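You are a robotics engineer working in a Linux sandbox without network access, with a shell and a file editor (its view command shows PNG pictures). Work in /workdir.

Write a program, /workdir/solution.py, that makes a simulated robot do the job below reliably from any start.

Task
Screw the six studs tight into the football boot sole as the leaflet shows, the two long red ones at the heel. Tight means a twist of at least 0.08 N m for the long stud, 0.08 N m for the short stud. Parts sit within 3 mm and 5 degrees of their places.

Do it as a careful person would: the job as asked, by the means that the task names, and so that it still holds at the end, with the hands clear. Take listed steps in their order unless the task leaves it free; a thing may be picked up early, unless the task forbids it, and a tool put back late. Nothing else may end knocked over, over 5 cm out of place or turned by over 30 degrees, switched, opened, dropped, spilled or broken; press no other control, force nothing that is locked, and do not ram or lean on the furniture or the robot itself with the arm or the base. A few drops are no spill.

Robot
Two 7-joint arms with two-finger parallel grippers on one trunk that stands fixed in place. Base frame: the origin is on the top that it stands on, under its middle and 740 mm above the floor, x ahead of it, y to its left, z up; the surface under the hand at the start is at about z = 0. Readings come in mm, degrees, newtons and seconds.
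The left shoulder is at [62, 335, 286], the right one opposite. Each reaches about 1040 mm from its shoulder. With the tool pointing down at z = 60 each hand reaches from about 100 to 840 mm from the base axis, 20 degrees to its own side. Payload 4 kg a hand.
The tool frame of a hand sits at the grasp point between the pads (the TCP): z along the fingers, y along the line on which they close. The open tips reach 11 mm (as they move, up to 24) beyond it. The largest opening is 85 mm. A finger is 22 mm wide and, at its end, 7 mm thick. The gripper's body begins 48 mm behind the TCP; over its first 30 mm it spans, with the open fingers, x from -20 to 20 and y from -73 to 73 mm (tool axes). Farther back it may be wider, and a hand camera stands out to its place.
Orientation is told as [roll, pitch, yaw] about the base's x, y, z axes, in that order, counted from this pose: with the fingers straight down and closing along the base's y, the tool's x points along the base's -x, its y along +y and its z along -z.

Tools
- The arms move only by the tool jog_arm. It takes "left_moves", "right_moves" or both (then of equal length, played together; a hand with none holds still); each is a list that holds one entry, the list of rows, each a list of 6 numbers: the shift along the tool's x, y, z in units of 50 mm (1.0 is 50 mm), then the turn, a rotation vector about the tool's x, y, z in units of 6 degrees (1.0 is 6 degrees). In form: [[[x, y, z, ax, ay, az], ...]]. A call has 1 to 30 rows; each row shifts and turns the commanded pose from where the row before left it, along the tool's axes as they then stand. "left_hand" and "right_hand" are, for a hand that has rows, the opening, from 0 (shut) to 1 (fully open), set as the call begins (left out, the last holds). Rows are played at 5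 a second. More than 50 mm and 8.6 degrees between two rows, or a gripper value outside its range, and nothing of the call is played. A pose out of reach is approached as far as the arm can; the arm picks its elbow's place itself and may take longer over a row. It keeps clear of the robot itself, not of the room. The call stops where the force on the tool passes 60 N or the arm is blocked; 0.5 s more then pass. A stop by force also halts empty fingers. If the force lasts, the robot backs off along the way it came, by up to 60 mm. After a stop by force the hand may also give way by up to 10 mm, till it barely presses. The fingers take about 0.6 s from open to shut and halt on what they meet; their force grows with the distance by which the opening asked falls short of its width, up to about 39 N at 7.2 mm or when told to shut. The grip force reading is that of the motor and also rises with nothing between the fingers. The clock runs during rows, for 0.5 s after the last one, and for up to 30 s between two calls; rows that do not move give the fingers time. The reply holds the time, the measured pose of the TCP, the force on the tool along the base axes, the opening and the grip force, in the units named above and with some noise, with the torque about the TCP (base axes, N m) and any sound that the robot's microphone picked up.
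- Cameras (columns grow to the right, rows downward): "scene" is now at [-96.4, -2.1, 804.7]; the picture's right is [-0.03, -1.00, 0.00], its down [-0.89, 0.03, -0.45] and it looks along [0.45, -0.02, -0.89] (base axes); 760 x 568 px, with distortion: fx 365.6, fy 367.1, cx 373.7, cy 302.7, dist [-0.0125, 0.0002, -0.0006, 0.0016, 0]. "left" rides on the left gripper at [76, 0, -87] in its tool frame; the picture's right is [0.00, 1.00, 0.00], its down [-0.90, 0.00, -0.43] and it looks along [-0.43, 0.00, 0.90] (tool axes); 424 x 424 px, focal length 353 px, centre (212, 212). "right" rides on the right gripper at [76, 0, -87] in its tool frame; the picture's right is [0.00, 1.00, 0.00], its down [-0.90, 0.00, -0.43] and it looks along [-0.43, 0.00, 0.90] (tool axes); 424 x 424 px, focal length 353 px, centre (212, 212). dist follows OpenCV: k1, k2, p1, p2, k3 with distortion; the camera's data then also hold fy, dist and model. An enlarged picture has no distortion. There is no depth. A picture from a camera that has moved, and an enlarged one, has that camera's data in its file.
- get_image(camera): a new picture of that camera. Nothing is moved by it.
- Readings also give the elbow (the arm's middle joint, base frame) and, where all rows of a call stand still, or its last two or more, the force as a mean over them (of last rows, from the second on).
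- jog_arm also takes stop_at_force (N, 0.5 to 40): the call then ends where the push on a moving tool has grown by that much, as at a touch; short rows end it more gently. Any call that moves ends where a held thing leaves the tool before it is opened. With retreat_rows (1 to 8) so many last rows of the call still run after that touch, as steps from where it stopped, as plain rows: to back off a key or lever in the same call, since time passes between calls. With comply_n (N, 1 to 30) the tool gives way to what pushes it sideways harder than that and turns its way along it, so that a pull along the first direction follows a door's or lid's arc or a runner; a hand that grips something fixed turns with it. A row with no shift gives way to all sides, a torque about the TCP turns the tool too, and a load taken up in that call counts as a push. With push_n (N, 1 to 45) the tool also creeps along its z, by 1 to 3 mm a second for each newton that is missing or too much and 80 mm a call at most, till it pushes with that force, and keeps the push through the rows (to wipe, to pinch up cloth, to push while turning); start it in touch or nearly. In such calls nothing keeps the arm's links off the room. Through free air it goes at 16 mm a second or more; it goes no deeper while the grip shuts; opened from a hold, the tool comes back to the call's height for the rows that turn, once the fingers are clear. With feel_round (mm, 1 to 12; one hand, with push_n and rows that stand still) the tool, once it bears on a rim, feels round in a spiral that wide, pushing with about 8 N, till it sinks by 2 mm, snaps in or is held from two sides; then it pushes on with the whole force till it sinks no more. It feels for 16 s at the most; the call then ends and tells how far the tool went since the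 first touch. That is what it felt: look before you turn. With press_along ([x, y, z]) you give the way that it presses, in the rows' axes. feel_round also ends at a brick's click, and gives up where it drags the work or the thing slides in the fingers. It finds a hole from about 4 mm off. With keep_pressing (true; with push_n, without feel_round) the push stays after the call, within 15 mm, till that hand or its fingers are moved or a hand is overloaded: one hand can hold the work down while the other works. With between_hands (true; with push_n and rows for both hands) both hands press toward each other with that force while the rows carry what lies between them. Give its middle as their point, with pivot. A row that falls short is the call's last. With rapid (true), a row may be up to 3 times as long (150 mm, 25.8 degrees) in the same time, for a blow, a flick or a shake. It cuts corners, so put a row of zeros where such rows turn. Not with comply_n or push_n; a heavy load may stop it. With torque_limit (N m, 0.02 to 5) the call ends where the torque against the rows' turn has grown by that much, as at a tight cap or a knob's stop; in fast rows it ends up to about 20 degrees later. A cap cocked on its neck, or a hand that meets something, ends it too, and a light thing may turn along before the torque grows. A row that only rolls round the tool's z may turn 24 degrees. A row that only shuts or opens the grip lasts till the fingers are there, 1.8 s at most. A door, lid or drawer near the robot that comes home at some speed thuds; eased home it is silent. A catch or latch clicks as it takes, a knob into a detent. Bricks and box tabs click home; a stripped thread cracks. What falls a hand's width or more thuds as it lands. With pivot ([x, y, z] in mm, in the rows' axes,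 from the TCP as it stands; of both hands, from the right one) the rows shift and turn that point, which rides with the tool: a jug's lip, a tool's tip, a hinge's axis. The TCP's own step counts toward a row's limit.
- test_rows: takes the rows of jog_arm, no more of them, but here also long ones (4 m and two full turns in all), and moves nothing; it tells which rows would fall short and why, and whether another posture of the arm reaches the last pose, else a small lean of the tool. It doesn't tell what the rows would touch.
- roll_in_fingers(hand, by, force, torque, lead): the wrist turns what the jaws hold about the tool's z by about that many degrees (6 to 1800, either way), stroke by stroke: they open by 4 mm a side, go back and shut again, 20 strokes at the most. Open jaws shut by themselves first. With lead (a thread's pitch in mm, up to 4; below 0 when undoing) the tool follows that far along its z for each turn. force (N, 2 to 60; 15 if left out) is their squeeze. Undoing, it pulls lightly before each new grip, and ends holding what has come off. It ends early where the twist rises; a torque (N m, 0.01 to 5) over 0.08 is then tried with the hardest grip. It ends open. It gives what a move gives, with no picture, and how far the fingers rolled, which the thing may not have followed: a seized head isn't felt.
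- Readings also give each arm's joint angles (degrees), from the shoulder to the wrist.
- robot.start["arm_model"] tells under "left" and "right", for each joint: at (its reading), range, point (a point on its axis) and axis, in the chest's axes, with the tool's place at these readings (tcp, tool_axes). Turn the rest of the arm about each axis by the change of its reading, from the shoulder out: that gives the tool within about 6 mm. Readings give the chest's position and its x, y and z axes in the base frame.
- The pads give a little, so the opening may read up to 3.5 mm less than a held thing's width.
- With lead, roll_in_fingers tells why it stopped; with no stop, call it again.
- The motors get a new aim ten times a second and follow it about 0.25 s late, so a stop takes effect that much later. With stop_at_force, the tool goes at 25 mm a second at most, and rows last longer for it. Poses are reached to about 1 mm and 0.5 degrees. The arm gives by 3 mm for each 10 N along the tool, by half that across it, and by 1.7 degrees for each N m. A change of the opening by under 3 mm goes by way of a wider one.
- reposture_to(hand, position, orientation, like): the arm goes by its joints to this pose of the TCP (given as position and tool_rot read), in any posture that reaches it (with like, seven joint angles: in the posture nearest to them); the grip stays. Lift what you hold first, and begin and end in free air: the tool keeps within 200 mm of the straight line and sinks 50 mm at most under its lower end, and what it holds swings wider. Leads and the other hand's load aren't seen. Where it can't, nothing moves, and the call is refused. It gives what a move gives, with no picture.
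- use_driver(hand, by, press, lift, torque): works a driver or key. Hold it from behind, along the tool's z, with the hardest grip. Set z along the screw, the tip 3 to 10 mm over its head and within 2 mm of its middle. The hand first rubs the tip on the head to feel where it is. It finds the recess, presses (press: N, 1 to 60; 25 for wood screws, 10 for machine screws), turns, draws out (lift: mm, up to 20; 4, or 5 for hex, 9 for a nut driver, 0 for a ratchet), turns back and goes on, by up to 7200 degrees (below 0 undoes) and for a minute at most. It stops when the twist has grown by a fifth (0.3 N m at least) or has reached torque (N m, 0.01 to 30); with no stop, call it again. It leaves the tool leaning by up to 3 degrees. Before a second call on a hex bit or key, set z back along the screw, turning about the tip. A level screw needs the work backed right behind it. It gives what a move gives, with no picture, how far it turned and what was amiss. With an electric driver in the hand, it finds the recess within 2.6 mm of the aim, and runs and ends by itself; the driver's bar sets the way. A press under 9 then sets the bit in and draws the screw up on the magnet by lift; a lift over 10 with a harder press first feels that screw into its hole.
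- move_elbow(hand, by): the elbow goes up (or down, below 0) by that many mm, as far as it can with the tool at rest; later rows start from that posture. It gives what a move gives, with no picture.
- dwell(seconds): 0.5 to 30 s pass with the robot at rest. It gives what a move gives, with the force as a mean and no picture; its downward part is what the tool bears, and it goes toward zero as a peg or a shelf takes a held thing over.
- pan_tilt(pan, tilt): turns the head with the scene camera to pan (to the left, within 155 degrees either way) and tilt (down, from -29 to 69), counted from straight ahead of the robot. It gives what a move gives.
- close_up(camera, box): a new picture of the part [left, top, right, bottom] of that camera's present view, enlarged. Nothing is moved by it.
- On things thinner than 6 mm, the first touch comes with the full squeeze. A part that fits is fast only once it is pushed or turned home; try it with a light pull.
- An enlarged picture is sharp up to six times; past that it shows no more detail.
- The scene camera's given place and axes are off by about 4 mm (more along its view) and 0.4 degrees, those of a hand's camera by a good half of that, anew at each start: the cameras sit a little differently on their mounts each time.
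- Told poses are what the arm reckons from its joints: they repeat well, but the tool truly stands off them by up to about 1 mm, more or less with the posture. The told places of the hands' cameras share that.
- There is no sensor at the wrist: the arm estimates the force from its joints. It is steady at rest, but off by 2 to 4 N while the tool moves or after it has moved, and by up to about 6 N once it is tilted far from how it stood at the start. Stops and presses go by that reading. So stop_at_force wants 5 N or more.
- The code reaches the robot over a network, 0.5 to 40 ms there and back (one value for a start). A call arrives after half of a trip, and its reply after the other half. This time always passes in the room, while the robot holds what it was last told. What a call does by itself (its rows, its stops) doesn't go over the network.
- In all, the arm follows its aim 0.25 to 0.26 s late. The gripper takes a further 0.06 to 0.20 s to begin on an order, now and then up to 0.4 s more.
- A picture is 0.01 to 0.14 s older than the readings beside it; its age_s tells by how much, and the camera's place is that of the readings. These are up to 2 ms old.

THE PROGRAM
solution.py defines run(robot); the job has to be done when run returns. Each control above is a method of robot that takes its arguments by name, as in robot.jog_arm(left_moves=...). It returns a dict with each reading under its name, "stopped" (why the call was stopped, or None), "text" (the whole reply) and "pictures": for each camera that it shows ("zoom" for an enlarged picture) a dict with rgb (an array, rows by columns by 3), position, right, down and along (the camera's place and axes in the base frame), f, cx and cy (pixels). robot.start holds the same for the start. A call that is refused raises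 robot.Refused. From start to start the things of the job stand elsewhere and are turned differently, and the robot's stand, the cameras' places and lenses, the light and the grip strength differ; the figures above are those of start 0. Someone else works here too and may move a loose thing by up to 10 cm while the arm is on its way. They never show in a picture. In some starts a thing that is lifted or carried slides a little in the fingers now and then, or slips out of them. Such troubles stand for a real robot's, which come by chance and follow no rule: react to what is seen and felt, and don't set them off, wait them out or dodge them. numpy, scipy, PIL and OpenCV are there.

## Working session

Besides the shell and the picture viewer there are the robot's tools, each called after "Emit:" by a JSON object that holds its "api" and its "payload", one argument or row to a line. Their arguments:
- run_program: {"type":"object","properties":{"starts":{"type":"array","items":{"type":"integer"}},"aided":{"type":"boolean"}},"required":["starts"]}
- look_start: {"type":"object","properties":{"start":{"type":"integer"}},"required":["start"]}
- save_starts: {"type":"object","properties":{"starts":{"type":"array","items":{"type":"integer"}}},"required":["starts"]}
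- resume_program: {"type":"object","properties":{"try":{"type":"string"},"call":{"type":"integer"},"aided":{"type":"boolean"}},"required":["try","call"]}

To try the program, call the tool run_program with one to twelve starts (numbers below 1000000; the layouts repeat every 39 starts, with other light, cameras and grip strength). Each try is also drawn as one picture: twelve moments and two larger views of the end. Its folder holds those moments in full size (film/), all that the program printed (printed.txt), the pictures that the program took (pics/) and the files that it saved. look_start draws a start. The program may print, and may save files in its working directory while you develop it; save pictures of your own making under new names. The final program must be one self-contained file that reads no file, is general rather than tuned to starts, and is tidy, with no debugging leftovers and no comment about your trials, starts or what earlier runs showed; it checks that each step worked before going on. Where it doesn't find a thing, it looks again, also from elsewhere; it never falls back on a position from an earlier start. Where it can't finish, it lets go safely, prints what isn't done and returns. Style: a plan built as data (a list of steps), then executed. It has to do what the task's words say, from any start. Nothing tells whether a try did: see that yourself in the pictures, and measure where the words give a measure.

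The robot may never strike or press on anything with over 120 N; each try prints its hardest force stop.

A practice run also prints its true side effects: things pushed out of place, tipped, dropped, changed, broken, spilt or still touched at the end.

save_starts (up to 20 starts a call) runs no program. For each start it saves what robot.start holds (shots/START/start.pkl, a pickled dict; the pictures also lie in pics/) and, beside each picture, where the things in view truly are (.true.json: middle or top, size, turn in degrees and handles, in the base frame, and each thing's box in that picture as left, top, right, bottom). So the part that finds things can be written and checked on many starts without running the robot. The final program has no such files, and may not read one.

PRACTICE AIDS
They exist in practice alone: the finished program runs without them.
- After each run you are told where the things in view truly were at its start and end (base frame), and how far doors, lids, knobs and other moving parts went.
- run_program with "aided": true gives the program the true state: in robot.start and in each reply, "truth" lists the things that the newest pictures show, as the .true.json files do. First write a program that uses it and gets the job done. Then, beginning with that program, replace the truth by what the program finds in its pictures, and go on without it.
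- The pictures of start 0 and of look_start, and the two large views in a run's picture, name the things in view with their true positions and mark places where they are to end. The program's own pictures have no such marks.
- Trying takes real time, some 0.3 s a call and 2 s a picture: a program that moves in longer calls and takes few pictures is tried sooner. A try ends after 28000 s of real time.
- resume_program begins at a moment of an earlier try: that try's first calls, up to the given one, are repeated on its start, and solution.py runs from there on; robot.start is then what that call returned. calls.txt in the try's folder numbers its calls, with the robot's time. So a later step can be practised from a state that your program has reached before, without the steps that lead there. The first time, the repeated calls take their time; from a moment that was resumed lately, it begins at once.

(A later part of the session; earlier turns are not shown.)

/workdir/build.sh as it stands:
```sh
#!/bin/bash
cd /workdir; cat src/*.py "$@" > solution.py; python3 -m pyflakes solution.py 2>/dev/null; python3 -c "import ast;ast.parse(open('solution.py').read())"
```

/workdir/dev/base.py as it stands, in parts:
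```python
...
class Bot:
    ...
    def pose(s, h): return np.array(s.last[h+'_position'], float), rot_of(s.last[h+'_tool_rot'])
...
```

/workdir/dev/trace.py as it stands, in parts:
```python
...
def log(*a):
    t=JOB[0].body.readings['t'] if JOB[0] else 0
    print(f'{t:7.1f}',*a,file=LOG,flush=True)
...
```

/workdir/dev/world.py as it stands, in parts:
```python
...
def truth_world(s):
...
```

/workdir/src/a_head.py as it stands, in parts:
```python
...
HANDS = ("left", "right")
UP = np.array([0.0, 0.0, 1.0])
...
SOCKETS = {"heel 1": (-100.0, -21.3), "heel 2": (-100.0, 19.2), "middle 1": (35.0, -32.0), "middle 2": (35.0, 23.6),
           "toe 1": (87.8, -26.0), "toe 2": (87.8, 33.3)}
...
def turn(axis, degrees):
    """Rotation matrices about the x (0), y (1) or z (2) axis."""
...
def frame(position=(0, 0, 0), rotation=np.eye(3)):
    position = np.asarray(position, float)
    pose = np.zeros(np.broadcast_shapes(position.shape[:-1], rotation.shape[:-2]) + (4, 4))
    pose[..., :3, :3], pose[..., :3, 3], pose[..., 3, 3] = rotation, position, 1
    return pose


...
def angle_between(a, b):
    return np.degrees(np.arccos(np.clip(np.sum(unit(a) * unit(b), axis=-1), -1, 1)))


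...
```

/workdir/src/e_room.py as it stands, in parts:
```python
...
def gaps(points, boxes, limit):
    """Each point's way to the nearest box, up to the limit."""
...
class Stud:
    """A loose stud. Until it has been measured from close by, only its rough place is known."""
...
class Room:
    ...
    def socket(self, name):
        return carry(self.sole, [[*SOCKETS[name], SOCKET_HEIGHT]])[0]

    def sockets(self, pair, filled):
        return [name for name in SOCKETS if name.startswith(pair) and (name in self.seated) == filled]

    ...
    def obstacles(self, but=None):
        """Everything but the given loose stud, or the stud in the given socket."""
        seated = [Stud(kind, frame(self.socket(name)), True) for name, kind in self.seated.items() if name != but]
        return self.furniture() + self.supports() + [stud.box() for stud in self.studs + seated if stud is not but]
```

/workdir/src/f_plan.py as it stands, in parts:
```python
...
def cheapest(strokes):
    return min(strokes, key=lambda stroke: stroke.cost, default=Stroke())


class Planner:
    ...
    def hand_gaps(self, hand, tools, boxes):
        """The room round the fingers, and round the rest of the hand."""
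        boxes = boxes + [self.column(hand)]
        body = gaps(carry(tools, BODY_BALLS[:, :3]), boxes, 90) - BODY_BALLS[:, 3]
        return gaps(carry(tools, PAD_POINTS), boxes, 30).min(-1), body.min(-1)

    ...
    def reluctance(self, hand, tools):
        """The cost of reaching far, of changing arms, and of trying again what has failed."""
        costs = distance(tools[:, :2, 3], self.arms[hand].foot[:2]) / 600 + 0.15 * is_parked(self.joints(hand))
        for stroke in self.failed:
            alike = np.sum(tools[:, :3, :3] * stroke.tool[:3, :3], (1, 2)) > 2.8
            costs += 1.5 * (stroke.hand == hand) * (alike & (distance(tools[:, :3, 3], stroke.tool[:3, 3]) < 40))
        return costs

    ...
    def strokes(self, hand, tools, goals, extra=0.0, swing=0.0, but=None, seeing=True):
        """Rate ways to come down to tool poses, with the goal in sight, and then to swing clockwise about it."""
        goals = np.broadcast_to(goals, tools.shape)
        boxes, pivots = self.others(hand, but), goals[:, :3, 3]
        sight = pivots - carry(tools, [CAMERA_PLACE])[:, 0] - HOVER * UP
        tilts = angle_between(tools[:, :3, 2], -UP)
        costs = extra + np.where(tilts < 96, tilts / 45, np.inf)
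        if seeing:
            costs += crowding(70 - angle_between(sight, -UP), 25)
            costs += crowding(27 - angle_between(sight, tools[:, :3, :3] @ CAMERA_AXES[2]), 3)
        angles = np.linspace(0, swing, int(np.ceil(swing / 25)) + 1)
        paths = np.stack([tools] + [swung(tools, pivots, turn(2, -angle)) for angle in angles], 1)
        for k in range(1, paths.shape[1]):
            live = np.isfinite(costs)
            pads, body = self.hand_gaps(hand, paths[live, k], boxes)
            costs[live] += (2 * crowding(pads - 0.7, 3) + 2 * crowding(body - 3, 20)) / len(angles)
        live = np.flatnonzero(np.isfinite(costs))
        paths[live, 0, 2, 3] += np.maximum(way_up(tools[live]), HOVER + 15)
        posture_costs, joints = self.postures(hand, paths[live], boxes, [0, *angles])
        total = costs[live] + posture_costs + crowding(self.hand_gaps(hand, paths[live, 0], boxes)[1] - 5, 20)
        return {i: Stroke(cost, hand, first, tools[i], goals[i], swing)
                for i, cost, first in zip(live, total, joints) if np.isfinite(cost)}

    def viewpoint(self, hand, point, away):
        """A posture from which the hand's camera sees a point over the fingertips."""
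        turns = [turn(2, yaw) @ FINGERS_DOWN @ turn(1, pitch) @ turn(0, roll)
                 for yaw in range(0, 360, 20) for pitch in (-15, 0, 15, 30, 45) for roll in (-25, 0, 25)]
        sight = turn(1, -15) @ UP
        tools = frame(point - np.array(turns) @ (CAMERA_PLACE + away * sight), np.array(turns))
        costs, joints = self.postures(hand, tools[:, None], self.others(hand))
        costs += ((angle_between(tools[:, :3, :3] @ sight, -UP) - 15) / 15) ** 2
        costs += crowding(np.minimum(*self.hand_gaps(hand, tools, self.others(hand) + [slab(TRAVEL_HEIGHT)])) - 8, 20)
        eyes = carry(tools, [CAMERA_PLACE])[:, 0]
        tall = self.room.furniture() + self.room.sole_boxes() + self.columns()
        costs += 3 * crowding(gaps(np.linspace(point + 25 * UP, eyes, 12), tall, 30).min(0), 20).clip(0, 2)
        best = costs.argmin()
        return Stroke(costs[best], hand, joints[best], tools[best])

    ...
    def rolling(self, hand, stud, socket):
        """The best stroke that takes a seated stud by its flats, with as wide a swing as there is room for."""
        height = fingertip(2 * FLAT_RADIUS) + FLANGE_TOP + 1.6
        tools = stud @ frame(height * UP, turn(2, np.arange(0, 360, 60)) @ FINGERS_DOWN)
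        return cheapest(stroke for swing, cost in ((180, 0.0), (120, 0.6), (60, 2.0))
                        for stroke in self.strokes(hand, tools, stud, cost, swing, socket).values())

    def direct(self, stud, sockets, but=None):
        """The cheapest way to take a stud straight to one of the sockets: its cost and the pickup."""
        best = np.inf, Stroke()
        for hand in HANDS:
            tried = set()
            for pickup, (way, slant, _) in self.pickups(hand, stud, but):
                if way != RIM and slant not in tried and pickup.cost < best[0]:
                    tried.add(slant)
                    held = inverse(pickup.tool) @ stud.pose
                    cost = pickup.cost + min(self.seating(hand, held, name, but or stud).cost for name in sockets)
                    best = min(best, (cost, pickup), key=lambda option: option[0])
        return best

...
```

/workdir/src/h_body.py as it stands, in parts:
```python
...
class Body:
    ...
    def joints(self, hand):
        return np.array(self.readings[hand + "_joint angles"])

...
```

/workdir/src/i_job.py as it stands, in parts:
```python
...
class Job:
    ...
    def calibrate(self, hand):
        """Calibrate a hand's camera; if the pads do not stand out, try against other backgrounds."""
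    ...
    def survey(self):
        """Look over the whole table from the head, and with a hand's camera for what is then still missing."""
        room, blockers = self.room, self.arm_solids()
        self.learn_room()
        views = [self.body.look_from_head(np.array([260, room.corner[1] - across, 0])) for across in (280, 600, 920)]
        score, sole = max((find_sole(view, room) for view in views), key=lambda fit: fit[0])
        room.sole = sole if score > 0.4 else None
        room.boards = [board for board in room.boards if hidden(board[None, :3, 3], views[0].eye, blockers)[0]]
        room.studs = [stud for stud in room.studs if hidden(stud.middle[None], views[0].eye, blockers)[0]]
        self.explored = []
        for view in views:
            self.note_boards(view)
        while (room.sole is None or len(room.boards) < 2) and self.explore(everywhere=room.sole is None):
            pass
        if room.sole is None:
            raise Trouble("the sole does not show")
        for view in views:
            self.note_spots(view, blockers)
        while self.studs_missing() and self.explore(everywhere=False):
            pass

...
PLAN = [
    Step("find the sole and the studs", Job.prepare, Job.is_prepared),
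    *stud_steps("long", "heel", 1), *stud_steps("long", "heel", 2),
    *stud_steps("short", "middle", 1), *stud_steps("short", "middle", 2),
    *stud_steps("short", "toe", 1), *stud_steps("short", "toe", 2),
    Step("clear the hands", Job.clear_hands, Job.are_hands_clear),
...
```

```bash
cd /workdir && cat > dev/ed.py <<'E'
def sub(p,old,new,count=1):
    p='/workdir/'+p; s=open(p).read(); assert old in s,(p,old); open(p,'w').write(s.replace(old,new,count))
def between(p,a,b,new):
    p='/workdir/'+p; s=open(p).read(); i=s.index(a); j=s.index(b,i) if b else len(s); open(p,'w').write(s[:i]+new+s[j:])
E
python3 - <<'E'
exec(open('/workdir/dev/ed.py').read())
p='src/i_job.py'
sub(p,'''        for hand in HANDS:
            self.calibrate(hand)
''','''        for hand in HANDS:
            if hand not in self.calibrated:
                self.calibrate(hand)
''')
sub(p,'''            room.sole = sole
        blockers = self.body.finger''','''            room.sole = sole
        if room.sole is None:
            return
        blockers = self.body.finger''')
sub('src/e_room.py','''        seated = [Stud(kind, frame(self.socket(name)), True) for name, kind in self.seated.items() if name != but]
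''','''        seated = [Stud(kind, frame(self.socket(name)), True) for name, kind in self.seated.items()
                  if name != but and self.sole is not None]
''')
sub('src/f_plan.py','''        body = gaps(carry''','''        body = gaps(carry''')
E
sed -n 176p src/f_plan.py
cat > /tmp/p.py <<'E'
exec(open('/workdir/dev/world.py').read())
for s in range(int(sys.argv[1]),39,2):
    room,P,J,d=truth_world(s); out=[]
    for st in list(room.studs):
        pairs=['heel'] if st.kind=='long' else ['toe']
        room.seated={} if st.kind=='long' else {'heel 1':'long','heel 2':'long','middle 1':'short','middle 2':'short'}
        tilt=angle_between(st.pose[:3,2],UP)
        cs=[P.direct(st,[n]) for n in room.sockets(pairs[0],False)]
        out.append(f"{st.kind[0]}{tilt:.0f}:"+'/'.join(f'{c:.1f}' for c,p in cs))
    room.seated={n:'long' if n[0]=='h' else 'short' for n in SOCKETS}; ro=[]
    for n in SOCKETS:
        w=max((cheapest(P.rolling(h,frame(room.socket(n)+4.5*UP,turn(2,sp)),n) for h in HANDS) for sp in (0,30)),key=lambda k:k.cost)
        ro.append(f"{(w.hand or '-')[0]}{w.swing:.0f}:{w.cost:.1f}")
    print(s,*out,'|',*ro,flush=True)
E
(python3 /tmp/p.py 0 > /tmp/p0.txt & python3 /tmp/p.py 1 > /tmp/p1.txt; wait); cat /tmp/p0.txt /tmp/p1.txt | sort -n
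```

```text
        return costs.min(1) + self.reluctance(hand, paths[:, min(1, paths.shape[1] - 1)]), joints[np.arange(len(paths)), costs.argmin(1), 0]
0 l98:6.6/7.2 l0:3.2/3.2 s0:3.3/3.3 s0:3.7/3.6 s0:3.1/3.1 s0:3.8/3.9 | r180:1.0 l180:1.0 l180:1.1 l180:1.0 l180:1.1 l180:1.1
1 l98:8.2/9.2 l0:3.5/3.5 s102:inf/12.6 s0:3.7/3.3 s0:3.6/3.1 s0:4.1/3.8 | l180:1.0 l180:1.0 r180:1.3 r180:1.2 r180:1.3 r180:1.2
2 l0:2.9/2.8 l98:inf/inf s0:3.3/3.3 s0:3.0/3.0 s0:2.9/2.9 s0:3.6/3.7 | r180:2.3 r180:1.5 r180:1.1 l180:1.1 l180:1.0 l180:1.0
3 l0:2.6/2.6 s0:4.1/4.0 s0:3.1/3.5 s0:2.8/3.3 s0:3.7/3.8 | l180:1.0 l180:1.0 l180:1.2 r180:1.3 r180:1.5 r180:1.4
4 l0:2.6/2.6 s0:3.7/3.4 s0:3.5/3.1 s0:4.4/4.1 | l180:1.0 l180:1.0 r180:1.3 r180:1.2 r180:1.3 r180:1.2
5 l0:2.9/2.8 l0:3.3/3.4 s0:3.6/3.5 s0:3.3/3.0 s0:4.4/4.4 s0:3.4/3.3 | l180:1.0 l180:1.1 r180:1.2 l180:1.1 r180:1.2 r180:1.1
6 l0:3.0/3.0 s0:3.8/3.8 s102:inf/inf s51:5.6/5.9 s0:4.3/4.4 | r180:1.4 r180:1.4 r180:1.1 l180:1.0 l180:1.0 l180:1.0
7 l0:2.6/2.6 l0:2.6/2.6 s0:3.2/3.5 s0:3.6/4.5 s0:3.9/4.6 | r180:1.1 r180:1.1 r180:1.4 r120:2.2 r180:1.6 r60:6.5
8 l0:2.8/2.7 l0:3.5/3.5 s0:4.0/4.0 s0:3.6/3.7 s0:3.2/3.3 s0:4.4/4.3 | l180:1.1 l180:1.2 l180:1.0 l180:1.1 l180:1.0 l180:1.0
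9 l0:2.9/3.0 l98:6.9/6.9 s0:3.3/3.4 s0:3.0/3.0 s0:2.8/2.8 s0:4.4/4.5 | r180:1.1 r180:1.2 l180:1.0 l180:1.0 l180:1.1 l180:1.0
10 l0:2.9/2.9 l0:3.0/3.0 s0:4.1/4.1 s0:3.1/3.0 s0:3.1/3.1 s0:3.2/3.2 | l180:1.0 l180:1.1 l180:1.1 l180:1.0 l180:1.1 l180:1.0
11 l98:7.1/6.8 s102:inf/inf s102:inf/inf s0:3.0/3.0 s0:3.7/3.8 | l180:1.1 l180:1.1 r180:1.2 r180:1.1 r180:1.3 r180:1.1
12 l0:2.8/2.9 l0:2.6/2.6 s0:3.2/3.3 s0:3.1/3.1 s102:inf/inf s44:4.8/4.9 | l180:1.0 l180:1.1 l180:1.1 l180:1.1 l180:1.2 l180:1.2
13 l98:10.4/10.2 l0:2.9/3.0 s0:3.2/3.2 s0:3.0/3.0 s0:3.3/3.4 s0:3.6/3.6 | r180:1.4 l180:1.4 r180:1.2 l180:1.0 l180:1.0 l180:1.0
14 l0:3.1/3.1 s102:9.2/9.1 s0:2.9/3.0 s0:2.8/2.8 s0:3.0/3.1 | r180:1.4 r180:1.4 r180:1.2 l180:1.0 l180:1.0 l180:1.0
15 l0:2.5/2.5 l0:3.4/3.5 s0:2.9/2.9 s180:inf/inf s0:3.0/3.0 s0:3.5/3.5 | l180:1.2 l180:1.1 r180:1.0 r180:1.1 r180:1.1 l180:1.1
16 l0:2.9/2.9 l0:3.3/2.8 s102:inf/inf s0:2.9/2.9 s0:3.0/3.0 s0:3.0/3.0 | r180:1.4 r180:1.4 r180:1.2 l180:1.1 r180:1.1 l180:1.0
17 l0:2.5/2.5 s0:3.4/3.4 s0:3.0/2.9 s0:3.0/2.9 s0:3.8/3.8 | r180:1.1 l180:1.0 l180:1.0 l180:1.0 l180:1.0 l180:1.0
18 l0:2.8/2.8 s102:inf/inf s0:4.1/3.9 s0:3.7/3.5 s0:4.5/4.3 | l180:1.0 l180:1.0 r180:1.4 r180:1.3 r180:1.8 r180:1.4
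19 l0:3.7/3.7 s0:3.4/3.4 s0:2.8/2.9 s0:3.1/3.1 s0:3.8/3.8 | r180:1.4 r180:1.4 r180:1.1 l180:1.0 l180:1.0 l180:1.0
20 l98:6.3/6.9 s0:3.0/2.9 s0:2.8/2.8 s0:2.8/2.8 s102:inf/11.7 | r180:1.2 r180:1.2 l180:1.0 l180:1.3 l180:1.0 l180:1.1
21 l0:2.8/2.9 l99:7.8/7.8 s0:5.2/5.2 s0:4.1/4.0 s0:3.1/3.0 s0:4.2/4.3 | l180:1.0 r180:1.1 l180:1.2 r180:1.3 l180:1.3 r180:1.4
22 l0:2.7/2.7 s0:3.2/3.1 s0:2.9/3.0 s180:inf/inf s0:3.4/3.5 | r180:1.0 r180:1.0 l180:1.0 l180:1.0 l180:1.0 l180:1.1
23 l0:2.6/2.7 l0:3.2/3.2 s0:3.9/4.4 s0:3.3/3.5 s180:inf/inf s102:inf/inf | l180:1.0 l180:1.2 r180:1.4 r180:1.6 r180:1.6 r120:4.9
24 l94:8.0/8.2 l0:2.8/2.7 s0:4.2/4.2 s102:10.5/9.9 s0:2.9/3.0 s102:inf/inf | l180:1.1 l180:1.0 l180:1.0 l180:1.2 l180:1.0 l180:1.4
25 l98:7.0/7.1 s0:3.4/3.5 s0:2.9/3.0 s0:2.8/2.9 s0:3.9/3.9 | r180:1.4 r180:1.5 l180:1.0 l180:1.0 l180:1.1 l180:1.1
26 l0:2.6/2.6 l0:3.1/3.0 s0:4.6/4.5 s0:3.2/3.2 s102:inf/inf s102:11.0/11.0 | l180:1.0 l180:1.0 r180:1.3 r180:1.3 r180:1.4 r180:1.8
27 l0:2.8/2.7 l0:4.0/4.0 s0:3.1/3.0 s0:3.0/2.9 s0:3.2/3.0 s102:inf/inf | l180:1.1 l180:1.1 l180:1.1 l180:1.0 r180:1.2 l180:1.0
28 l98:7.6/8.4 l0:2.7/2.8 s0:4.0/3.9 s0:3.3/3.2 s0:2.8/2.8 s0:4.0/3.9 | r180:1.2 r180:1.3 l180:1.0 l180:1.0 l180:1.1 l180:1.0
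29 l0:3.4/3.6 s0:2.9/2.9 s0:3.1/3.0 s102:10.4/10.4 | r180:1.3 r180:1.4 l180:1.0 l180:1.0 l180:1.1 l180:1.1
30 l0:2.6/2.7 l98:inf/inf s0:3.9/3.9 s0:3.1/3.0 s0:3.1/3.0 s0:3.6/3.5 | r180:1.1 r180:1.2 l180:1.1 l180:1.1 l180:1.2 l180:1.1
31 l0:2.8/2.7 l0:3.5/3.5 s102:inf/inf s102:10.1/10.1 s0:3.0/3.2 s0:3.7/3.8 | l180:1.1 l180:1.1 r180:1.3 r180:1.2 r180:1.4 r180:1.3
32 l0:2.9/2.8 l0:3.3/3.3 s0:3.5/3.5 s102:9.0/8.8 s0:3.2/2.9 s102:inf/inf | l180:1.0 l180:1.1 r180:1.2 r180:1.1 r180:1.3 r180:1.2
33 l0:2.9/2.9 l180:inf/inf s102:10.5/10.4 s0:2.8/2.9 s0:3.2/3.2 | r180:1.4 l180:1.4 l180:1.0 l180:1.0 l180:1.1 l180:1.1
34 l0:3.1/3.0 l0:3.7/3.8 s0:3.0/3.0 s0:3.0/3.1 s0:2.8/2.9 s44:4.3/4.3 | l180:1.1 l180:1.1 l180:1.0 r180:1.1 r180:1.0 r180:1.0
35 l0:2.8/2.8 l0:3.3/3.3 s0:4.5/4.5 s0:3.0/3.0 s0:3.0/3.0 s0:3.5/3.5 | r180:1.3 r180:1.3 r180:1.1 l180:1.0 r180:1.0 r180:1.0
36 l98:inf/inf l0:3.1/3.0 s0:3.1/3.0 s0:3.5/3.5 s102:inf/inf s0:4.5/4.6 | r180:1.1 r180:1.2 l180:1.0 l180:1.0 l180:1.1 l180:1.0
37 l0:2.6/2.7 l0:3.7/3.7 s102:inf/inf s43:6.0/6.0 s0:3.1/3.1 | l180:1.3 l180:1.3 r180:1.0 r180:1.0 l180:1.0 r180:1.1
38 l0:3.0/2.9 l98:11.4/10.8 s0:3.2/3.2 s0:2.9/2.9 s102:inf/inf s0:3.9/3.9 | r180:1.7 r180:1.5 r180:1.2 l180:1.2 l180:1.0 l180:1.0
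```

```bash
cd /workdir && python3 - <<'E'
exec(open('/workdir/dev/ed.py').read())
sub('src/f_plan.py','''        return costs.min(1) + self.reluctance(hand, paths[:, min(1, paths.shape[1] - 1)]), joints[np.arange(len(paths)), costs.argmin(1), 0]
''','''        return costs.min(1), joints[np.arange(len(paths)), costs.argmin(1), 0]
''')
sub('src/f_plan.py','''        costs = extra + np.where(tilts < 96, tilts / 45, np.inf)
''','''        costs = extra + np.where(tilts < 96, tilts / 45, np.inf) + self.reluctance(hand, tools)
''')
sub('src/f_plan.py','''        costs += ((angle_between(tools[:, :3, :3] @ sight, -UP) - 15) / 15) ** 2
''','''        costs += ((angle_between(tools[:, :3, :3] @ sight, -UP) - 15) / 15) ** 2 + self.reluctance(hand, tools)
''')
E
cat > dev/seatonly.py <<'E'

PLAN[:]=[s for s in PLAN if not s.text.startswith('tighten')]
E
cat > dev/sum.sh <<'E'
#!/bin/bash
# usage: sum.sh run  -> troubles and ends
for d in /workdir/runs/$1_start*; do echo "== ${d##*_} $(tail -1 $d/printed.txt) | seat $(grep -c '>> set_in' $d/log.txt) pick $(grep -c '>> pick' $d/log.txt) put $(grep -c '>> put_down' $d/log.txt) insp $(grep -c '>> inspect' $d/log.txt)"; grep -E '!!|REFUSED|Error|heard' $d/log.txt | sed -E 's/tilt.*heard/heard/' | cut -c1-${2:-130} | head -${3:-8}; done
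E
chmod +x dev/sum.sh; ./build.sh dev/seatonly.py dev/trace.py
```

```text
(no output)
```

Emit:
{"api": "run_program", "payload": {
  "starts": [1,2,6,7,11,12,15,23,24,26,33,37],
  "aided": true
}}

```text
start 1: the program ran to its end; ended at 536 s after 295 calls; force stops 0; side effects: none; picture: runs/015_start1/film.png
truly, at the start (base frame, mm): boot sole middle [243.0, 131.0, 29.0], turned 166.0 degrees; long stud middle [373.0, -326.0, 18.0], turned -53.0 degrees; long stud middle [230.0, 473.0, 21.0], turned -24.0 degrees; short stud middle [286.0, 300.0, 9.0], turned -38.0 degrees; short stud middle [182.0, -152.0, 10.0], turned -151.0 degrees; short stud middle [443.0, 429.0, 10.0], turned 156.0 degrees; short stud middle [165.0, -319.0, 10.0], turned -93.0 degrees; studding leaflet middle [622.0, 415.0, 133.0], turned -93.0 degrees; stud board middle [298.0, 445.0, 11.0], turned -95.0 degrees; second stud board middle [339.0, -298.0, 11.0], turned -57.0 degrees
truly, at the end (base frame, mm): boot sole middle [243.0, 131.0, 29.0], turned 166.0 degrees; long stud middle [335.0, 87.0, 70.0], turned -44.0 degrees; long stud middle [346.0, 127.0, 70.0], turned -175.0 degrees; short stud middle [286.0, 300.0, 9.0], turned -38.0 degrees; short stud middle [182.0, -152.0, 10.0], turned -151.0 degrees; short stud middle [517.0, 395.0, 9.0], turned 178.0 degrees; short stud middle [165.0, -319.0, 10.0], turned -93.0 degrees
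While trying to set in the first heel stud: the fingers shut to 0.0 mm, not on a stud.
While trying to set in the first heel stud: the right hand fell short.
While trying to set in the second heel stud: the fingers shut to 8.4 mm, not on a stud.
While trying to set in the second heel stud: the right hand fell short.
While trying to set in the first middle stud: the left arm did not arrive: stopped (left hand): the held thing left the tool; the commanded pose is now the measured one.
While trying to set in the first middle stud: the left hand was stopped: stopped in row 6 (left hand): the held thing left the tool; the commanded pose is now the measured one.
While trying to set in the first middle stud: the fingers shut to 0.0 mm, not on a stud.
While trying to set in the first middle stud: the left hand fell short.
While trying to set in the first middle stud: the fingers shut to 0.0 mm, not on a stud.
While trying to set in the first middle stud: the left hand fell short.
While trying to set in the first middle stud: the fingers shut to 0.0 mm, not on a stud.
While trying to set in the first middle stud: the left hand fell short.
While trying to set in the first middle stud: the fingers shut to 7.9 mm, not on a stud.
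While trying to set in the first middle stud: the left hand fell short.
While trying to set in the first middle stud: the fingers shut to 8.4 mm, not on a stud.
While trying to set in the first middle stud: the left hand fell short.
Not done: set in the first middle stud; set in the second middle stud; set in the first toe stud; set in the second toe stud.
end 536.5 [] 189 MB 103 cpu

start 2: the program ran to its end; ended at 649 s after 373 calls; force stops 0; side effects: none; picture: runs/015_start2/film.png
truly, at the start (base frame, mm): boot sole middle [205.0, 116.0, 29.0], turned -73.0 degrees; long stud middle [431.0, -261.0, 12.0], turned -128.0 degrees; long stud middle [328.0, 553.0, 9.0], turned 70.0 degrees; short stud middle [305.0, 363.0, 10.0], turned -31.0 degrees; short stud middle [309.0, -226.0, 19.0], turned -96.0 degrees; short stud middle [395.0, 432.0, 19.0], turned -91.0 degrees; short stud middle [335.0, -360.0, 10.0], turned -148.0 degrees; second stud board middle [302.0, -250.0, 11.0], turned -88.0 degrees; stud board middle [393.0, 414.0, 11.0], turned -68.0 degrees; studding leaflet middle [632.0, 404.0, 133.0], turned -89.0 degrees
truly, at the end (base frame, mm): boot sole middle [205.0, 115.0, 29.0], turned -73.0 degrees; long stud middle [195.0, 217.0, 70.0], turned -58.0 degrees; long stud middle [156.0, 206.0, 70.0], turned 145.0 degrees; short stud middle [261.0, 41.0, 67.0], turned -96.0 degrees; short stud middle [183.0, 73.0, 67.0], turned -145.0 degrees; short stud middle [236.0, 89.0, 67.0], turned 95.0 degrees; short stud middle [204.0, 24.0, 67.0], turned -135.0 degrees
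While trying to set in the second heel stud: the stud is not where it was.
While trying to set in the second heel stud: the right arm did not arrive: stopped (right hand): the held thing left the tool; the commanded pose is now the measured one.
While trying to set in the second heel stud: no hand can get there.
While trying to set in the second middle stud: the right hand was stopped: stopped in row 4 (right hand): the force on the tool changed by as much as was asked; the commanded pose now lies on the row's line, as far along as the tool got.
All six studs are tight.
end 648.8 [] 187 MB 76 cpu

start 6: the program ran to its end; ended at 892 s after 487 calls; force stops 0; side effects: none; picture: runs/015_start6/film.png
truly, at the start (base frame, mm): boot sole middle [238.0, 120.0, 29.0], turned -103.0 degrees; long stud middle [329.0, -267.0, 21.0], turned -109.0 degrees; short stud middle [190.0, 312.0, 10.0], turned 25.0 degrees; short stud middle [300.0, -116.0, 18.0], turned -161.0 degrees; short stud middle [231.0, 485.0, 19.0], turned -111.0 degrees; short stud middle [131.0, -276.0, 10.0], turned 45.0 degrees; studding leaflet middle [557.0, 393.0, 133.0], turned -95.0 degrees; stud board middle [227.0, 500.0, 11.0], turned -116.0 degrees; second stud board middle [281.0, -197.0, 11.0], turned -108.0 degrees
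truly, at the end (base frame, mm): boot sole middle [238.0, 120.0, 29.0], turned -103.0 degrees; long stud middle [279.0, 213.0, 70.0], turned -31.0 degrees; long stud middle [240.0, 222.0, 70.0], turned -16.0 degrees; short stud middle [198.0, 93.0, 67.0], turned 21.0 degrees; short stud middle [264.0, -117.0, 18.0], turned 144.0 degrees; short stud middle [252.0, 81.0, 67.0], turned -155.0 degrees; short stud middle [131.0, -276.0, 10.0], turned 45.0 degrees
While trying to set in the second middle stud: the fingers shut to 8.4 mm, not on a stud.
While trying to set in the second middle stud: the right hand fell short.
While trying to set in the second middle stud: the socket 'middle 2' is not where it was.
While trying to set in the second middle stud: the socket 'middle 2' is not where it was.
While trying to set in the second middle stud: the socket 'middle 2' is not where it was.
While trying to set in the second middle stud: the socket 'middle 2' is not where it was.
While trying to set in the second middle stud: the socket 'middle 2' is not where it was.
While trying to set in the first toe stud: the fingers shut to 0.0 mm, not on a stud.
While trying to set in the first toe stud: the fingers shut to 0.0 mm, not on a stud.
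While trying to set in the first toe stud: the fingers shut to 10.4 mm, not on a stud.
While trying to set in the first toe stud: the fingers shut to 0.0 mm, not on a stud.
While trying to set in the first toe stud: no hand can get there.
While trying to set in the first toe stud: no hand can get there.
While trying to set in the first toe stud: no hand can get there.
While trying to set in the first toe stud: no hand can get there.
While trying to set in the first toe stud: no hand can get there.
While trying to set in the first toe stud: no hand can get there.
While trying to set in the first toe stud: no hand can get there.
While trying to set in the first toe stud: no hand can get there.
Not done: set in the first toe stud; set in the second toe stud.
end 891.6 [] 188 MB 209 cpu

start 7: the program ran to its end; ended at 546 s after 251 calls; force stops 0; side effects: none; picture: runs/015_start7/film.png
truly, at the start (base frame, mm): boot sole middle [205.0, 194.0, 29.0], turned 90.0 degrees; long stud middle [222.0, -95.0, 21.0], turned 151.0 degrees; long stud middle [220.0, 562.0, 21.0], turned 143.0 degrees; short stud middle [164.0, -25.0, 10.0], turned -146.0 degrees; short stud middle [249.0, 508.0, 10.0], turned 28.0 degrees; short stud middle [61.0, -176.0, 10.0], turned -30.0 degrees; studding leaflet middle [447.0, 423.0, 133.0], turned -100.0 degrees; second stud board middle [216.0, -177.0, 11.0], turned -88.0 degrees; stud board middle [144.0, 516.0, 11.0], turned -108.0 degrees
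truly, at the end (base frame, mm): boot sole middle [205.0, 194.0, 29.0], turned 90.0 degrees; long stud middle [186.0, 93.0, 70.0], turned 75.0 degrees; long stud middle [125.0, 537.0, 18.0], turned 6.0 degrees; short stud middle [196.0, 416.0, 19.0], turned -77.0 degrees; short stud middle [164.0, -25.0, 10.0], turned -146.0 degrees; short stud middle [249.0, 508.0, 10.0], turned 28.0 degrees; short stud middle [61.0, -176.0, 10.0], turned -30.0 degrees
While trying to set in the first heel stud: the stud is not where it was.
While trying to set in the second heel stud: no hand can get there.
While trying to set in the second heel stud: no hand can get there.
While trying to set in the second heel stud: no hand can get there.
While trying to set in the second heel stud: no hand can get there.
While trying to set in the second heel stud: no hand can get there.
While trying to set in the second heel stud: no hand can get there.
While trying to set in the second heel stud: no hand can get there.
While trying to set in the second heel stud: no hand can get there.
While trying to set in the second heel stud: no hand can get there.
While trying to set in the second heel stud: no hand can get there.
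While trying to set in the second heel stud: no hand can get there.
While trying to set in the second heel stud: no hand can get there.
Not done: set in the second heel stud; set in the first middle stud; set in the second middle stud; set in the first toe stud; set in the second toe stud.
end 546.1 [] 188 MB 218 cpu

start 11: the program ran to its end; ended at 538 s after 324 calls; force stops 0; side effects: none; picture: runs/015_start11/film.png
truly, at the start (base frame, mm): boot sole middle [247.0, 77.0, 29.0], turned 158.0 degrees; long stud middle [354.0, -177.0, 18.0], turned -148.0 degrees; short stud middle [291.0, 284.0, 9.0], turned 21.0 degrees; short stud middle [252.0, -206.0, 18.0], turned 20.0 degrees; short stud middle [302.0, 418.0, 19.0], turned 148.0 degrees; short stud middle [169.0, -322.0, 10.0], turned -119.0 degrees; second stud board middle [350.0, -227.0, 11.0], turned -63.0 degrees; studding leaflet middle [606.0, 357.0, 133.0], turned -96.0 degrees; stud board middle [308.0, 428.0, 11.0], turned -90.0 degrees
truly, at the end (base frame, mm): boot sole middle [247.0, 78.0, 29.0], turned 158.0 degrees; long stud middle [333.0, 23.0, 70.0], turned 151.0 degrees; long stud middle [348.0, 60.0, 70.0], turned 15.0 degrees; short stud middle [227.0, 121.0, 67.0], turned 57.0 degrees; short stud middle [175.0, 135.0, 67.0], turned 176.0 degrees; short stud middle [154.0, 80.0, 67.0], turned 84.0 degrees; short stud middle [206.0, 69.0, 67.0], turned 172.0 degrees
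While trying to set in the first toe stud: the left arm has no free way.
While trying to set in the second toe stud: the left arm refuses every way.
While trying to set in the second toe stud: the left arm refuses every way.
While trying to set in the second toe stud: the left arm refuses every way.
While trying to set in the second toe stud: the left arm refuses every way.
While trying to set in the second toe stud: the left arm refuses every way.
While trying to set in the second toe stud: the left arm refuses every way.
All six studs are tight.
end 538.4 [] 187 MB 91 cpu

start 12: the program ran to its end; ended at 509 s after 303 calls; force stops 1, the hardest at 60 N; side effects: none; picture: runs/015_start12/film.png
truly, at the start (base frame, mm): boot sole middle [355.0, 62.0, 29.0], turned -14.0 degrees; long stud middle [390.0, -314.0, 12.0], turned 165.0 degrees; long stud middle [352.0, 366.0, 21.0], turned 13.0 degrees; short stud middle [230.0, 216.0, 19.0], turned 141.0 degrees; short stud middle [312.0, -194.0, 10.0], turned 17.0 degrees; short stud middle [440.0, 257.0, 9.0], turned 119.0 degrees; short stud middle [324.0, -388.0, 18.0], turned -121.0 degrees; studding leaflet middle [629.0, 313.0, 133.0], turned -89.0 degrees; stud board middle [307.0, 290.0, 11.0], turned -94.0 degrees; second stud board middle [298.0, -365.0, 11.0], turned -78.0 degrees
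truly, at the end (base frame, mm): boot sole middle [355.0, 63.0, 29.0], turned -14.0 degrees; long stud middle [253.0, 67.0, 70.0], turned -135.0 degrees; long stud middle [263.0, 107.0, 70.0], turned 125.0 degrees; short stud middle [380.0, 22.0, 67.0], turned 96.0 degrees; short stud middle [433.0, 15.0, 67.0], turned -75.0 degrees; short stud middle [394.0, 76.0, 67.0], turned -125.0 degrees; short stud middle [448.0, 72.0, 67.0], turned -145.0 degrees
While trying to set in the first heel stud: the left arm did not arrive: stopped (left hand): the held thing left the tool; the commanded pose is now the measured one.
While trying to set in the first middle stud: the fingers shut to 0.0 mm, not on a stud.
While trying to set in the second toe stud: the socket 'toe 2' is not where it was.
While trying to set in the second toe stud: the socket 'toe 2' is not where it was.
While trying to set in the second toe stud: the right arm did not arrive: stopped (right hand): the held thing left the tool; the commanded pose is now the measured one.
All six studs are tight.
end 509.0 [] 190 MB 48 cpu

start 15: the program ran to its end; ended at 696 s after 371 calls; force stops 0; side effects: none; picture: runs/015_start15/film.png
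truly, at the start (base frame, mm): boot sole middle [243.0, -40.0, 29.0], turned 14.0 degrees; long stud middle [428.0, -432.0, 12.0], turned -81.0 degrees; long stud middle [215.0, 355.0, 12.0], turned -166.0 degrees; short stud middle [211.0, 136.0, 19.0], turned 144.0 degrees; short stud middle [252.0, -322.0, 10.0], turned 43.0 degrees; short stud middle [299.0, 188.0, 19.0], turned -102.0 degrees; short stud middle [221.0, -494.0, 19.0], turned 36.0 degrees; second stud board middle [296.0, -463.0, 11.0], turned -99.0 degrees; studding leaflet middle [588.0, 114.0, 133.0], turned -96.0 degrees
truly, at the end (base frame, mm): boot sole middle [243.0, -40.0, 29.0], turned 14.0 degrees; long stud middle [141.0, -45.0, 70.0], turned -81.0 degrees; long stud middle [151.0, -84.0, 70.0], turned -89.0 degrees; short stud middle [285.0, -64.0, 67.0], turned 65.0 degrees; short stud middle [367.0, -315.0, 9.0], turned 119.0 degrees; short stud middle [272.0, -10.0, 67.0], turned 175.0 degrees; short stud middle [221.0, -494.0, 19.0], turned 36.0 degrees
While trying to set in the first heel stud: the stud is not where it was.
While trying to set in the first heel stud: the fingers shut to 0.0 mm, not on a stud.
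While trying to set in the first heel stud: the left hand fell short.
While trying to set in the first toe stud: the fingers shut to 0.0 mm, not on a stud.
While trying to set in the first toe stud: the right hand fell short.
While trying to set in the first toe stud: the fingers shut to 0.0 mm, not on a stud.
While trying to set in the first toe stud: the fingers shut to 8.4 mm, not on a stud.
While trying to set in the first toe stud: the right hand fell short.
While trying to set in the first toe stud: the fingers shut to 9.2 mm, not on a stud.
While trying to set in the first toe stud: the right hand fell short.
While trying to set in the first toe stud: the fingers shut to 0.0 mm, not on a stud.
While trying to set in the first toe stud: the right hand fell short.
While trying to set in the first toe stud: the fingers shut to 0.0 mm, not on a stud.
Not done: set in the first toe stud; set in the second toe stud.
end 696.3 [] 187 MB 120 cpu

start 23: the program ran to its end; ended at 1329 s after 660 calls; force stops 0; side effects: none; picture: runs/015_start23/film.png
truly, at the start (base frame, mm): boot sole middle [239.0, 210.0, 29.0], turned 111.0 degrees; long stud middle [328.0, -188.0, 12.0], turned -58.0 degrees; long stud middle [160.0, 650.0, 12.0], turned -132.0 degrees; short stud middle [85.0, 501.0, 10.0], turned -137.0 degrees; short stud middle [214.0, -36.0, 10.0], turned -151.0 degrees; short stud middle [254.0, 647.0, 10.0], turned -33.0 degrees; short stud middle [181.0, -298.0, 9.0], turned 81.0 degrees; stud board middle [224.0, 507.0, 11.0], turned -84.0 degrees; second stud board middle [198.0, -152.0, 11.0], turned -90.0 degrees; studding leaflet middle [485.0, 512.0, 133.0], turned -89.0 degrees
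truly, at the end (base frame, mm): boot sole middle [239.0, 210.0, 29.0], turned 111.0 degrees; long stud middle [256.0, 110.0, 70.0], turned -96.0 degrees; long stud middle [294.0, 124.0, 70.0], turned 135.0 degrees; short stud middle [206.0, 235.0, 67.0], turned 95.0 degrees; short stud middle [258.0, 254.0, 67.0], turned -134.0 degrees; short stud middle [178.0, 281.0, 67.0], turned -104.0 degrees; short stud middle [233.0, 302.0, 67.0], turned 100.0 degrees
While trying to set in the second middle stud: the fingers shut to 0.0 mm, not on a stud.
While trying to set in the first toe stud: no hand can get there.
While trying to set in the first toe stud: no hand can get there.
While trying to set in the first toe stud: no hand can get there.
While trying to set in the first toe stud: no hand can get there.
While trying to set in the first toe stud: no hand can get there.
While trying to set in the first toe stud: no hand can get there.
While trying to set in the first toe stud: no hand can get there.
While trying to set in the first toe stud: no hand can get there.
While trying to set in the first toe stud: no hand can get there.
While trying to set in the first toe stud: no hand can get there.
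While trying to set in the second toe stud: the fingers shut to 0.0 mm, not on a stud.
While trying to set in the second toe stud: the right arm has no free way.
While trying to set in the second toe stud: the right arm has no free way.
While trying to set in the second toe stud: no hand can get there.
While trying to set in the second toe stud: the left hand fell short.
All six studs are tight.
end 1328.9 [] 188 MB 352 cpu

start 24: the program ran to its end; ended at 779 s after 403 calls; force stops 0; side effects: none; picture: runs/015_start24/film.png
truly, at the start (base frame, mm): boot sole middle [329.0, 138.0, 29.0], turned 75.0 degrees; long stud middle [323.0, -244.0, 18.0], turned -1.0 degrees; long stud middle [323.0, 477.0, 21.0], turned 158.0 degrees; short stud middle [173.0, 407.0, 10.0], turned -43.0 degrees; short stud middle [224.0, -57.0, 9.0], turned -159.0 degrees; short stud middle [364.0, 421.0, 19.0], turned 77.0 degrees; short stud middle [287.0, -349.0, 9.0], turned -151.0 degrees; studding leaflet middle [612.0, 381.0, 133.0], turned -92.0 degrees; second stud board middle [298.0, -202.0, 11.0], turned -90.0 degrees; stud board middle [363.0, 445.0, 11.0], turned -113.0 degrees
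truly, at the end (base frame, mm): boot sole middle [330.0, 138.0, 29.0], turned 75.0 degrees; long stud middle [324.0, 36.0, 70.0], turned -172.0 degrees; long stud middle [285.0, 46.0, 70.0], turned 74.0 degrees; short stud middle [317.0, 177.0, 67.0], turned -65.0 degrees; short stud middle [321.0, 231.0, 67.0], turned 95.0 degrees; short stud middle [370.0, 163.0, 67.0], turned 97.0 degrees; short stud middle [378.0, 216.0, 67.0], turned 65.0 degrees
While trying to set in the first middle stud: no hand can get there.
While trying to set in the first toe stud: the fingers shut to 0.0 mm, not on a stud.
While trying to set in the first toe stud: the left hand fell short.
While trying to set in the first toe stud: the fingers shut to 0.0 mm, not on a stud.
While trying to set in the first toe stud: the left hand fell short.
While trying to set in the first toe stud: no hand can get there.
While trying to set in the first toe stud: no hand can get there.
While trying to set in the first toe stud: the fingers shut to 0.0 mm, not on a stud.
While trying to set in the second toe stud: no hand can get there.
All six studs are tight.
end 779.3 [] 190 MB 153 cpu

start 26: the program ran to its end; ended at 389 s after 224 calls; force stops 0; side effects: none; picture: runs/015_start26/film.png
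truly, at the start (base frame, mm): boot sole middle [227.0, 131.0, 29.0], turned 109.0 degrees; long stud middle [332.0, -182.0, 12.0], turned -69.0 degrees; long stud middle [96.0, 578.0, 12.0], turned 80.0 degrees; short stud middle [95.0, 427.0, 10.0], turned 70.0 degrees; short stud middle [196.0, -55.0, 19.0], turned -29.0 degrees; short stud middle [258.0, 484.0, 18.0], turned -88.0 degrees; short stud middle [229.0, -294.0, 9.0], turned -38.0 degrees; stud board middle [226.0, 525.0, 11.0], turned -96.0 degrees; second stud board middle [196.0, -143.0, 11.0], turned -94.0 degrees
truly, at the end (base frame, mm): boot sole middle [227.0, 131.0, 29.0], turned 109.0 degrees; long stud middle [241.0, 30.0, 70.0], turned -4.0 degrees; long stud middle [280.0, 43.0, 70.0], turned 36.0 degrees; short stud middle [195.0, 157.0, 67.0], turned 15.0 degrees; short stud middle [247.0, 174.0, 67.0], turned -85.0 degrees; short stud middle [169.0, 204.0, 67.0], turned -35.0 degrees; short stud middle [224.0, 223.0, 67.0], turned 114.0 degrees
While trying to set in the first toe stud: the left arm refuses every way.
All six studs are tight.
end 389.0 [] 188 MB 49 cpu

start 33: the program ran to its end; ended at 456 s after 253 calls; force stops 0; side effects: st stud1 is still touched; picture: runs/015_start33/film.png
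truly, at the start (base frame, mm): boot sole middle [344.0, 155.0, 29.0], turned -73.0 degrees; long stud middle [422.0, -234.0, 12.0], turned -113.0 degrees; long stud middle [222.0, 542.0, 12.0], turned 11.0 degrees; short stud middle [433.0, -119.0, 9.0], turned 106.0 degrees; short stud middle [357.0, 479.0, 19.0], turned 109.0 degrees; short stud middle [349.0, -289.0, 19.0], turned -54.0 degrees; studding leaflet middle [618.0, 327.0, 133.0], turned -91.0 degrees; stud board middle [371.0, 475.0, 11.0], turned -74.0 degrees; second stud board middle [295.0, -189.0, 11.0], turned -90.0 degrees
truly, at the end (base frame, mm): boot sole middle [344.0, 155.0, 29.0], turned -73.0 degrees; long stud middle [294.0, 244.0, 70.0], turned -125.0 degrees; short stud middle [433.0, -119.0, 9.0], turned 106.0 degrees; short stud middle [357.0, 479.0, 19.0], turned 109.0 degrees; short stud middle [349.0, -289.0, 19.0], turned -54.0 degrees; studding leaflet middle [618.0, 327.0, 133.0], turned -91.0 degrees; stud board middle [371.0, 475.0, 11.0], turned -74.0 degrees
While trying to set in the second heel stud: no hand can get there.
While trying to set in the second heel stud: no hand can get there.
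While trying to set in the second heel stud: no hand can get there.
While trying to set in the second heel stud: no hand can get there.
While trying to set in the second heel stud: no hand can get there.
While trying to set in the second heel stud: no hand can get there.
While trying to set in the second heel stud: no hand can get there.
While trying to set in the second heel stud: no hand can get there.
While trying to set in the second heel stud: no hand can get there.
While trying to set in the second heel stud: no hand can get there.
While trying to set in the second heel stud: no hand can get there.
While trying to set in the second heel stud: no hand can get there.
While trying to clear the hands: no hand can get there.
While trying to clear the hands: no hand can get there.
While trying to clear the hands: no hand can get there.
While trying to clear the hands: no hand can get there.
While trying to clear the hands: no hand can get there.
While trying to clear the hands: no hand can get there.
While trying to clear the hands: no hand can get there.
While trying to clear the hands: no hand can get there.
While trying to clear the hands: no hand can get there.
While trying to clear the hands: no hand can get there.
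While trying to clear the hands: the table and the leaflet do not show.
While trying to clear the hands: no hand can get there.
Not done: set in the second heel stud; set in the first middle stud; set in the second middle stud; set in the first toe stud; set in the second toe stud; clear the hands.
end 454.9 [] 202 MB 230 cpu

start 37: the program ran to its end; ended at 887 s after 427 calls; force stops 0; side effects: none; picture: runs/015_start37/film.png
truly, at the start (base frame, mm): boot sole middle [200.0, -33.0, 29.0], turned 74.0 degrees; long stud middle [385.0, -401.0, 12.0], turned 23.0 degrees; long stud middle [192.0, 411.0, 12.0], turned 63.0 degrees; short stud middle [119.0, 225.0, 9.0], turned 53.0 degrees; short stud middle [302.0, -403.0, 18.0], turned 106.0 degrees; short stud middle [248.0, 259.0, 19.0], turned -26.0 degrees; studding leaflet middle [509.0, 232.0, 133.0], turned -98.0 degrees; second stud board middle [260.0, -430.0, 11.0], turned -93.0 degrees
truly, at the end (base frame, mm): boot sole middle [200.0, -33.0, 29.0], turned 74.0 degrees; long stud middle [192.0, -135.0, 70.0], turned 70.0 degrees; long stud middle [153.0, -124.0, 70.0], turned 176.0 degrees; short stud middle [250.0, 44.0, 67.0], turned -173.0 degrees; short stud middle [241.0, -9.0, 67.0], turned 125.0 degrees; short stud middle [187.0, 6.0, 67.0], turned -105.0 degrees; short stud middle [193.0, 60.0, 67.0], turned -144.0 degrees
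While trying to set in the first toe stud: the fingers shut to 0.0 mm, not on a stud.
While trying to set in the first toe stud: the fingers shut to 0.0 mm, not on a stud.
While trying to set in the second toe stud: the fingers shut to 0.0 mm, not on a stud.
All six studs are tight.
end 886.8 [] 187 MB 167 cpu
```

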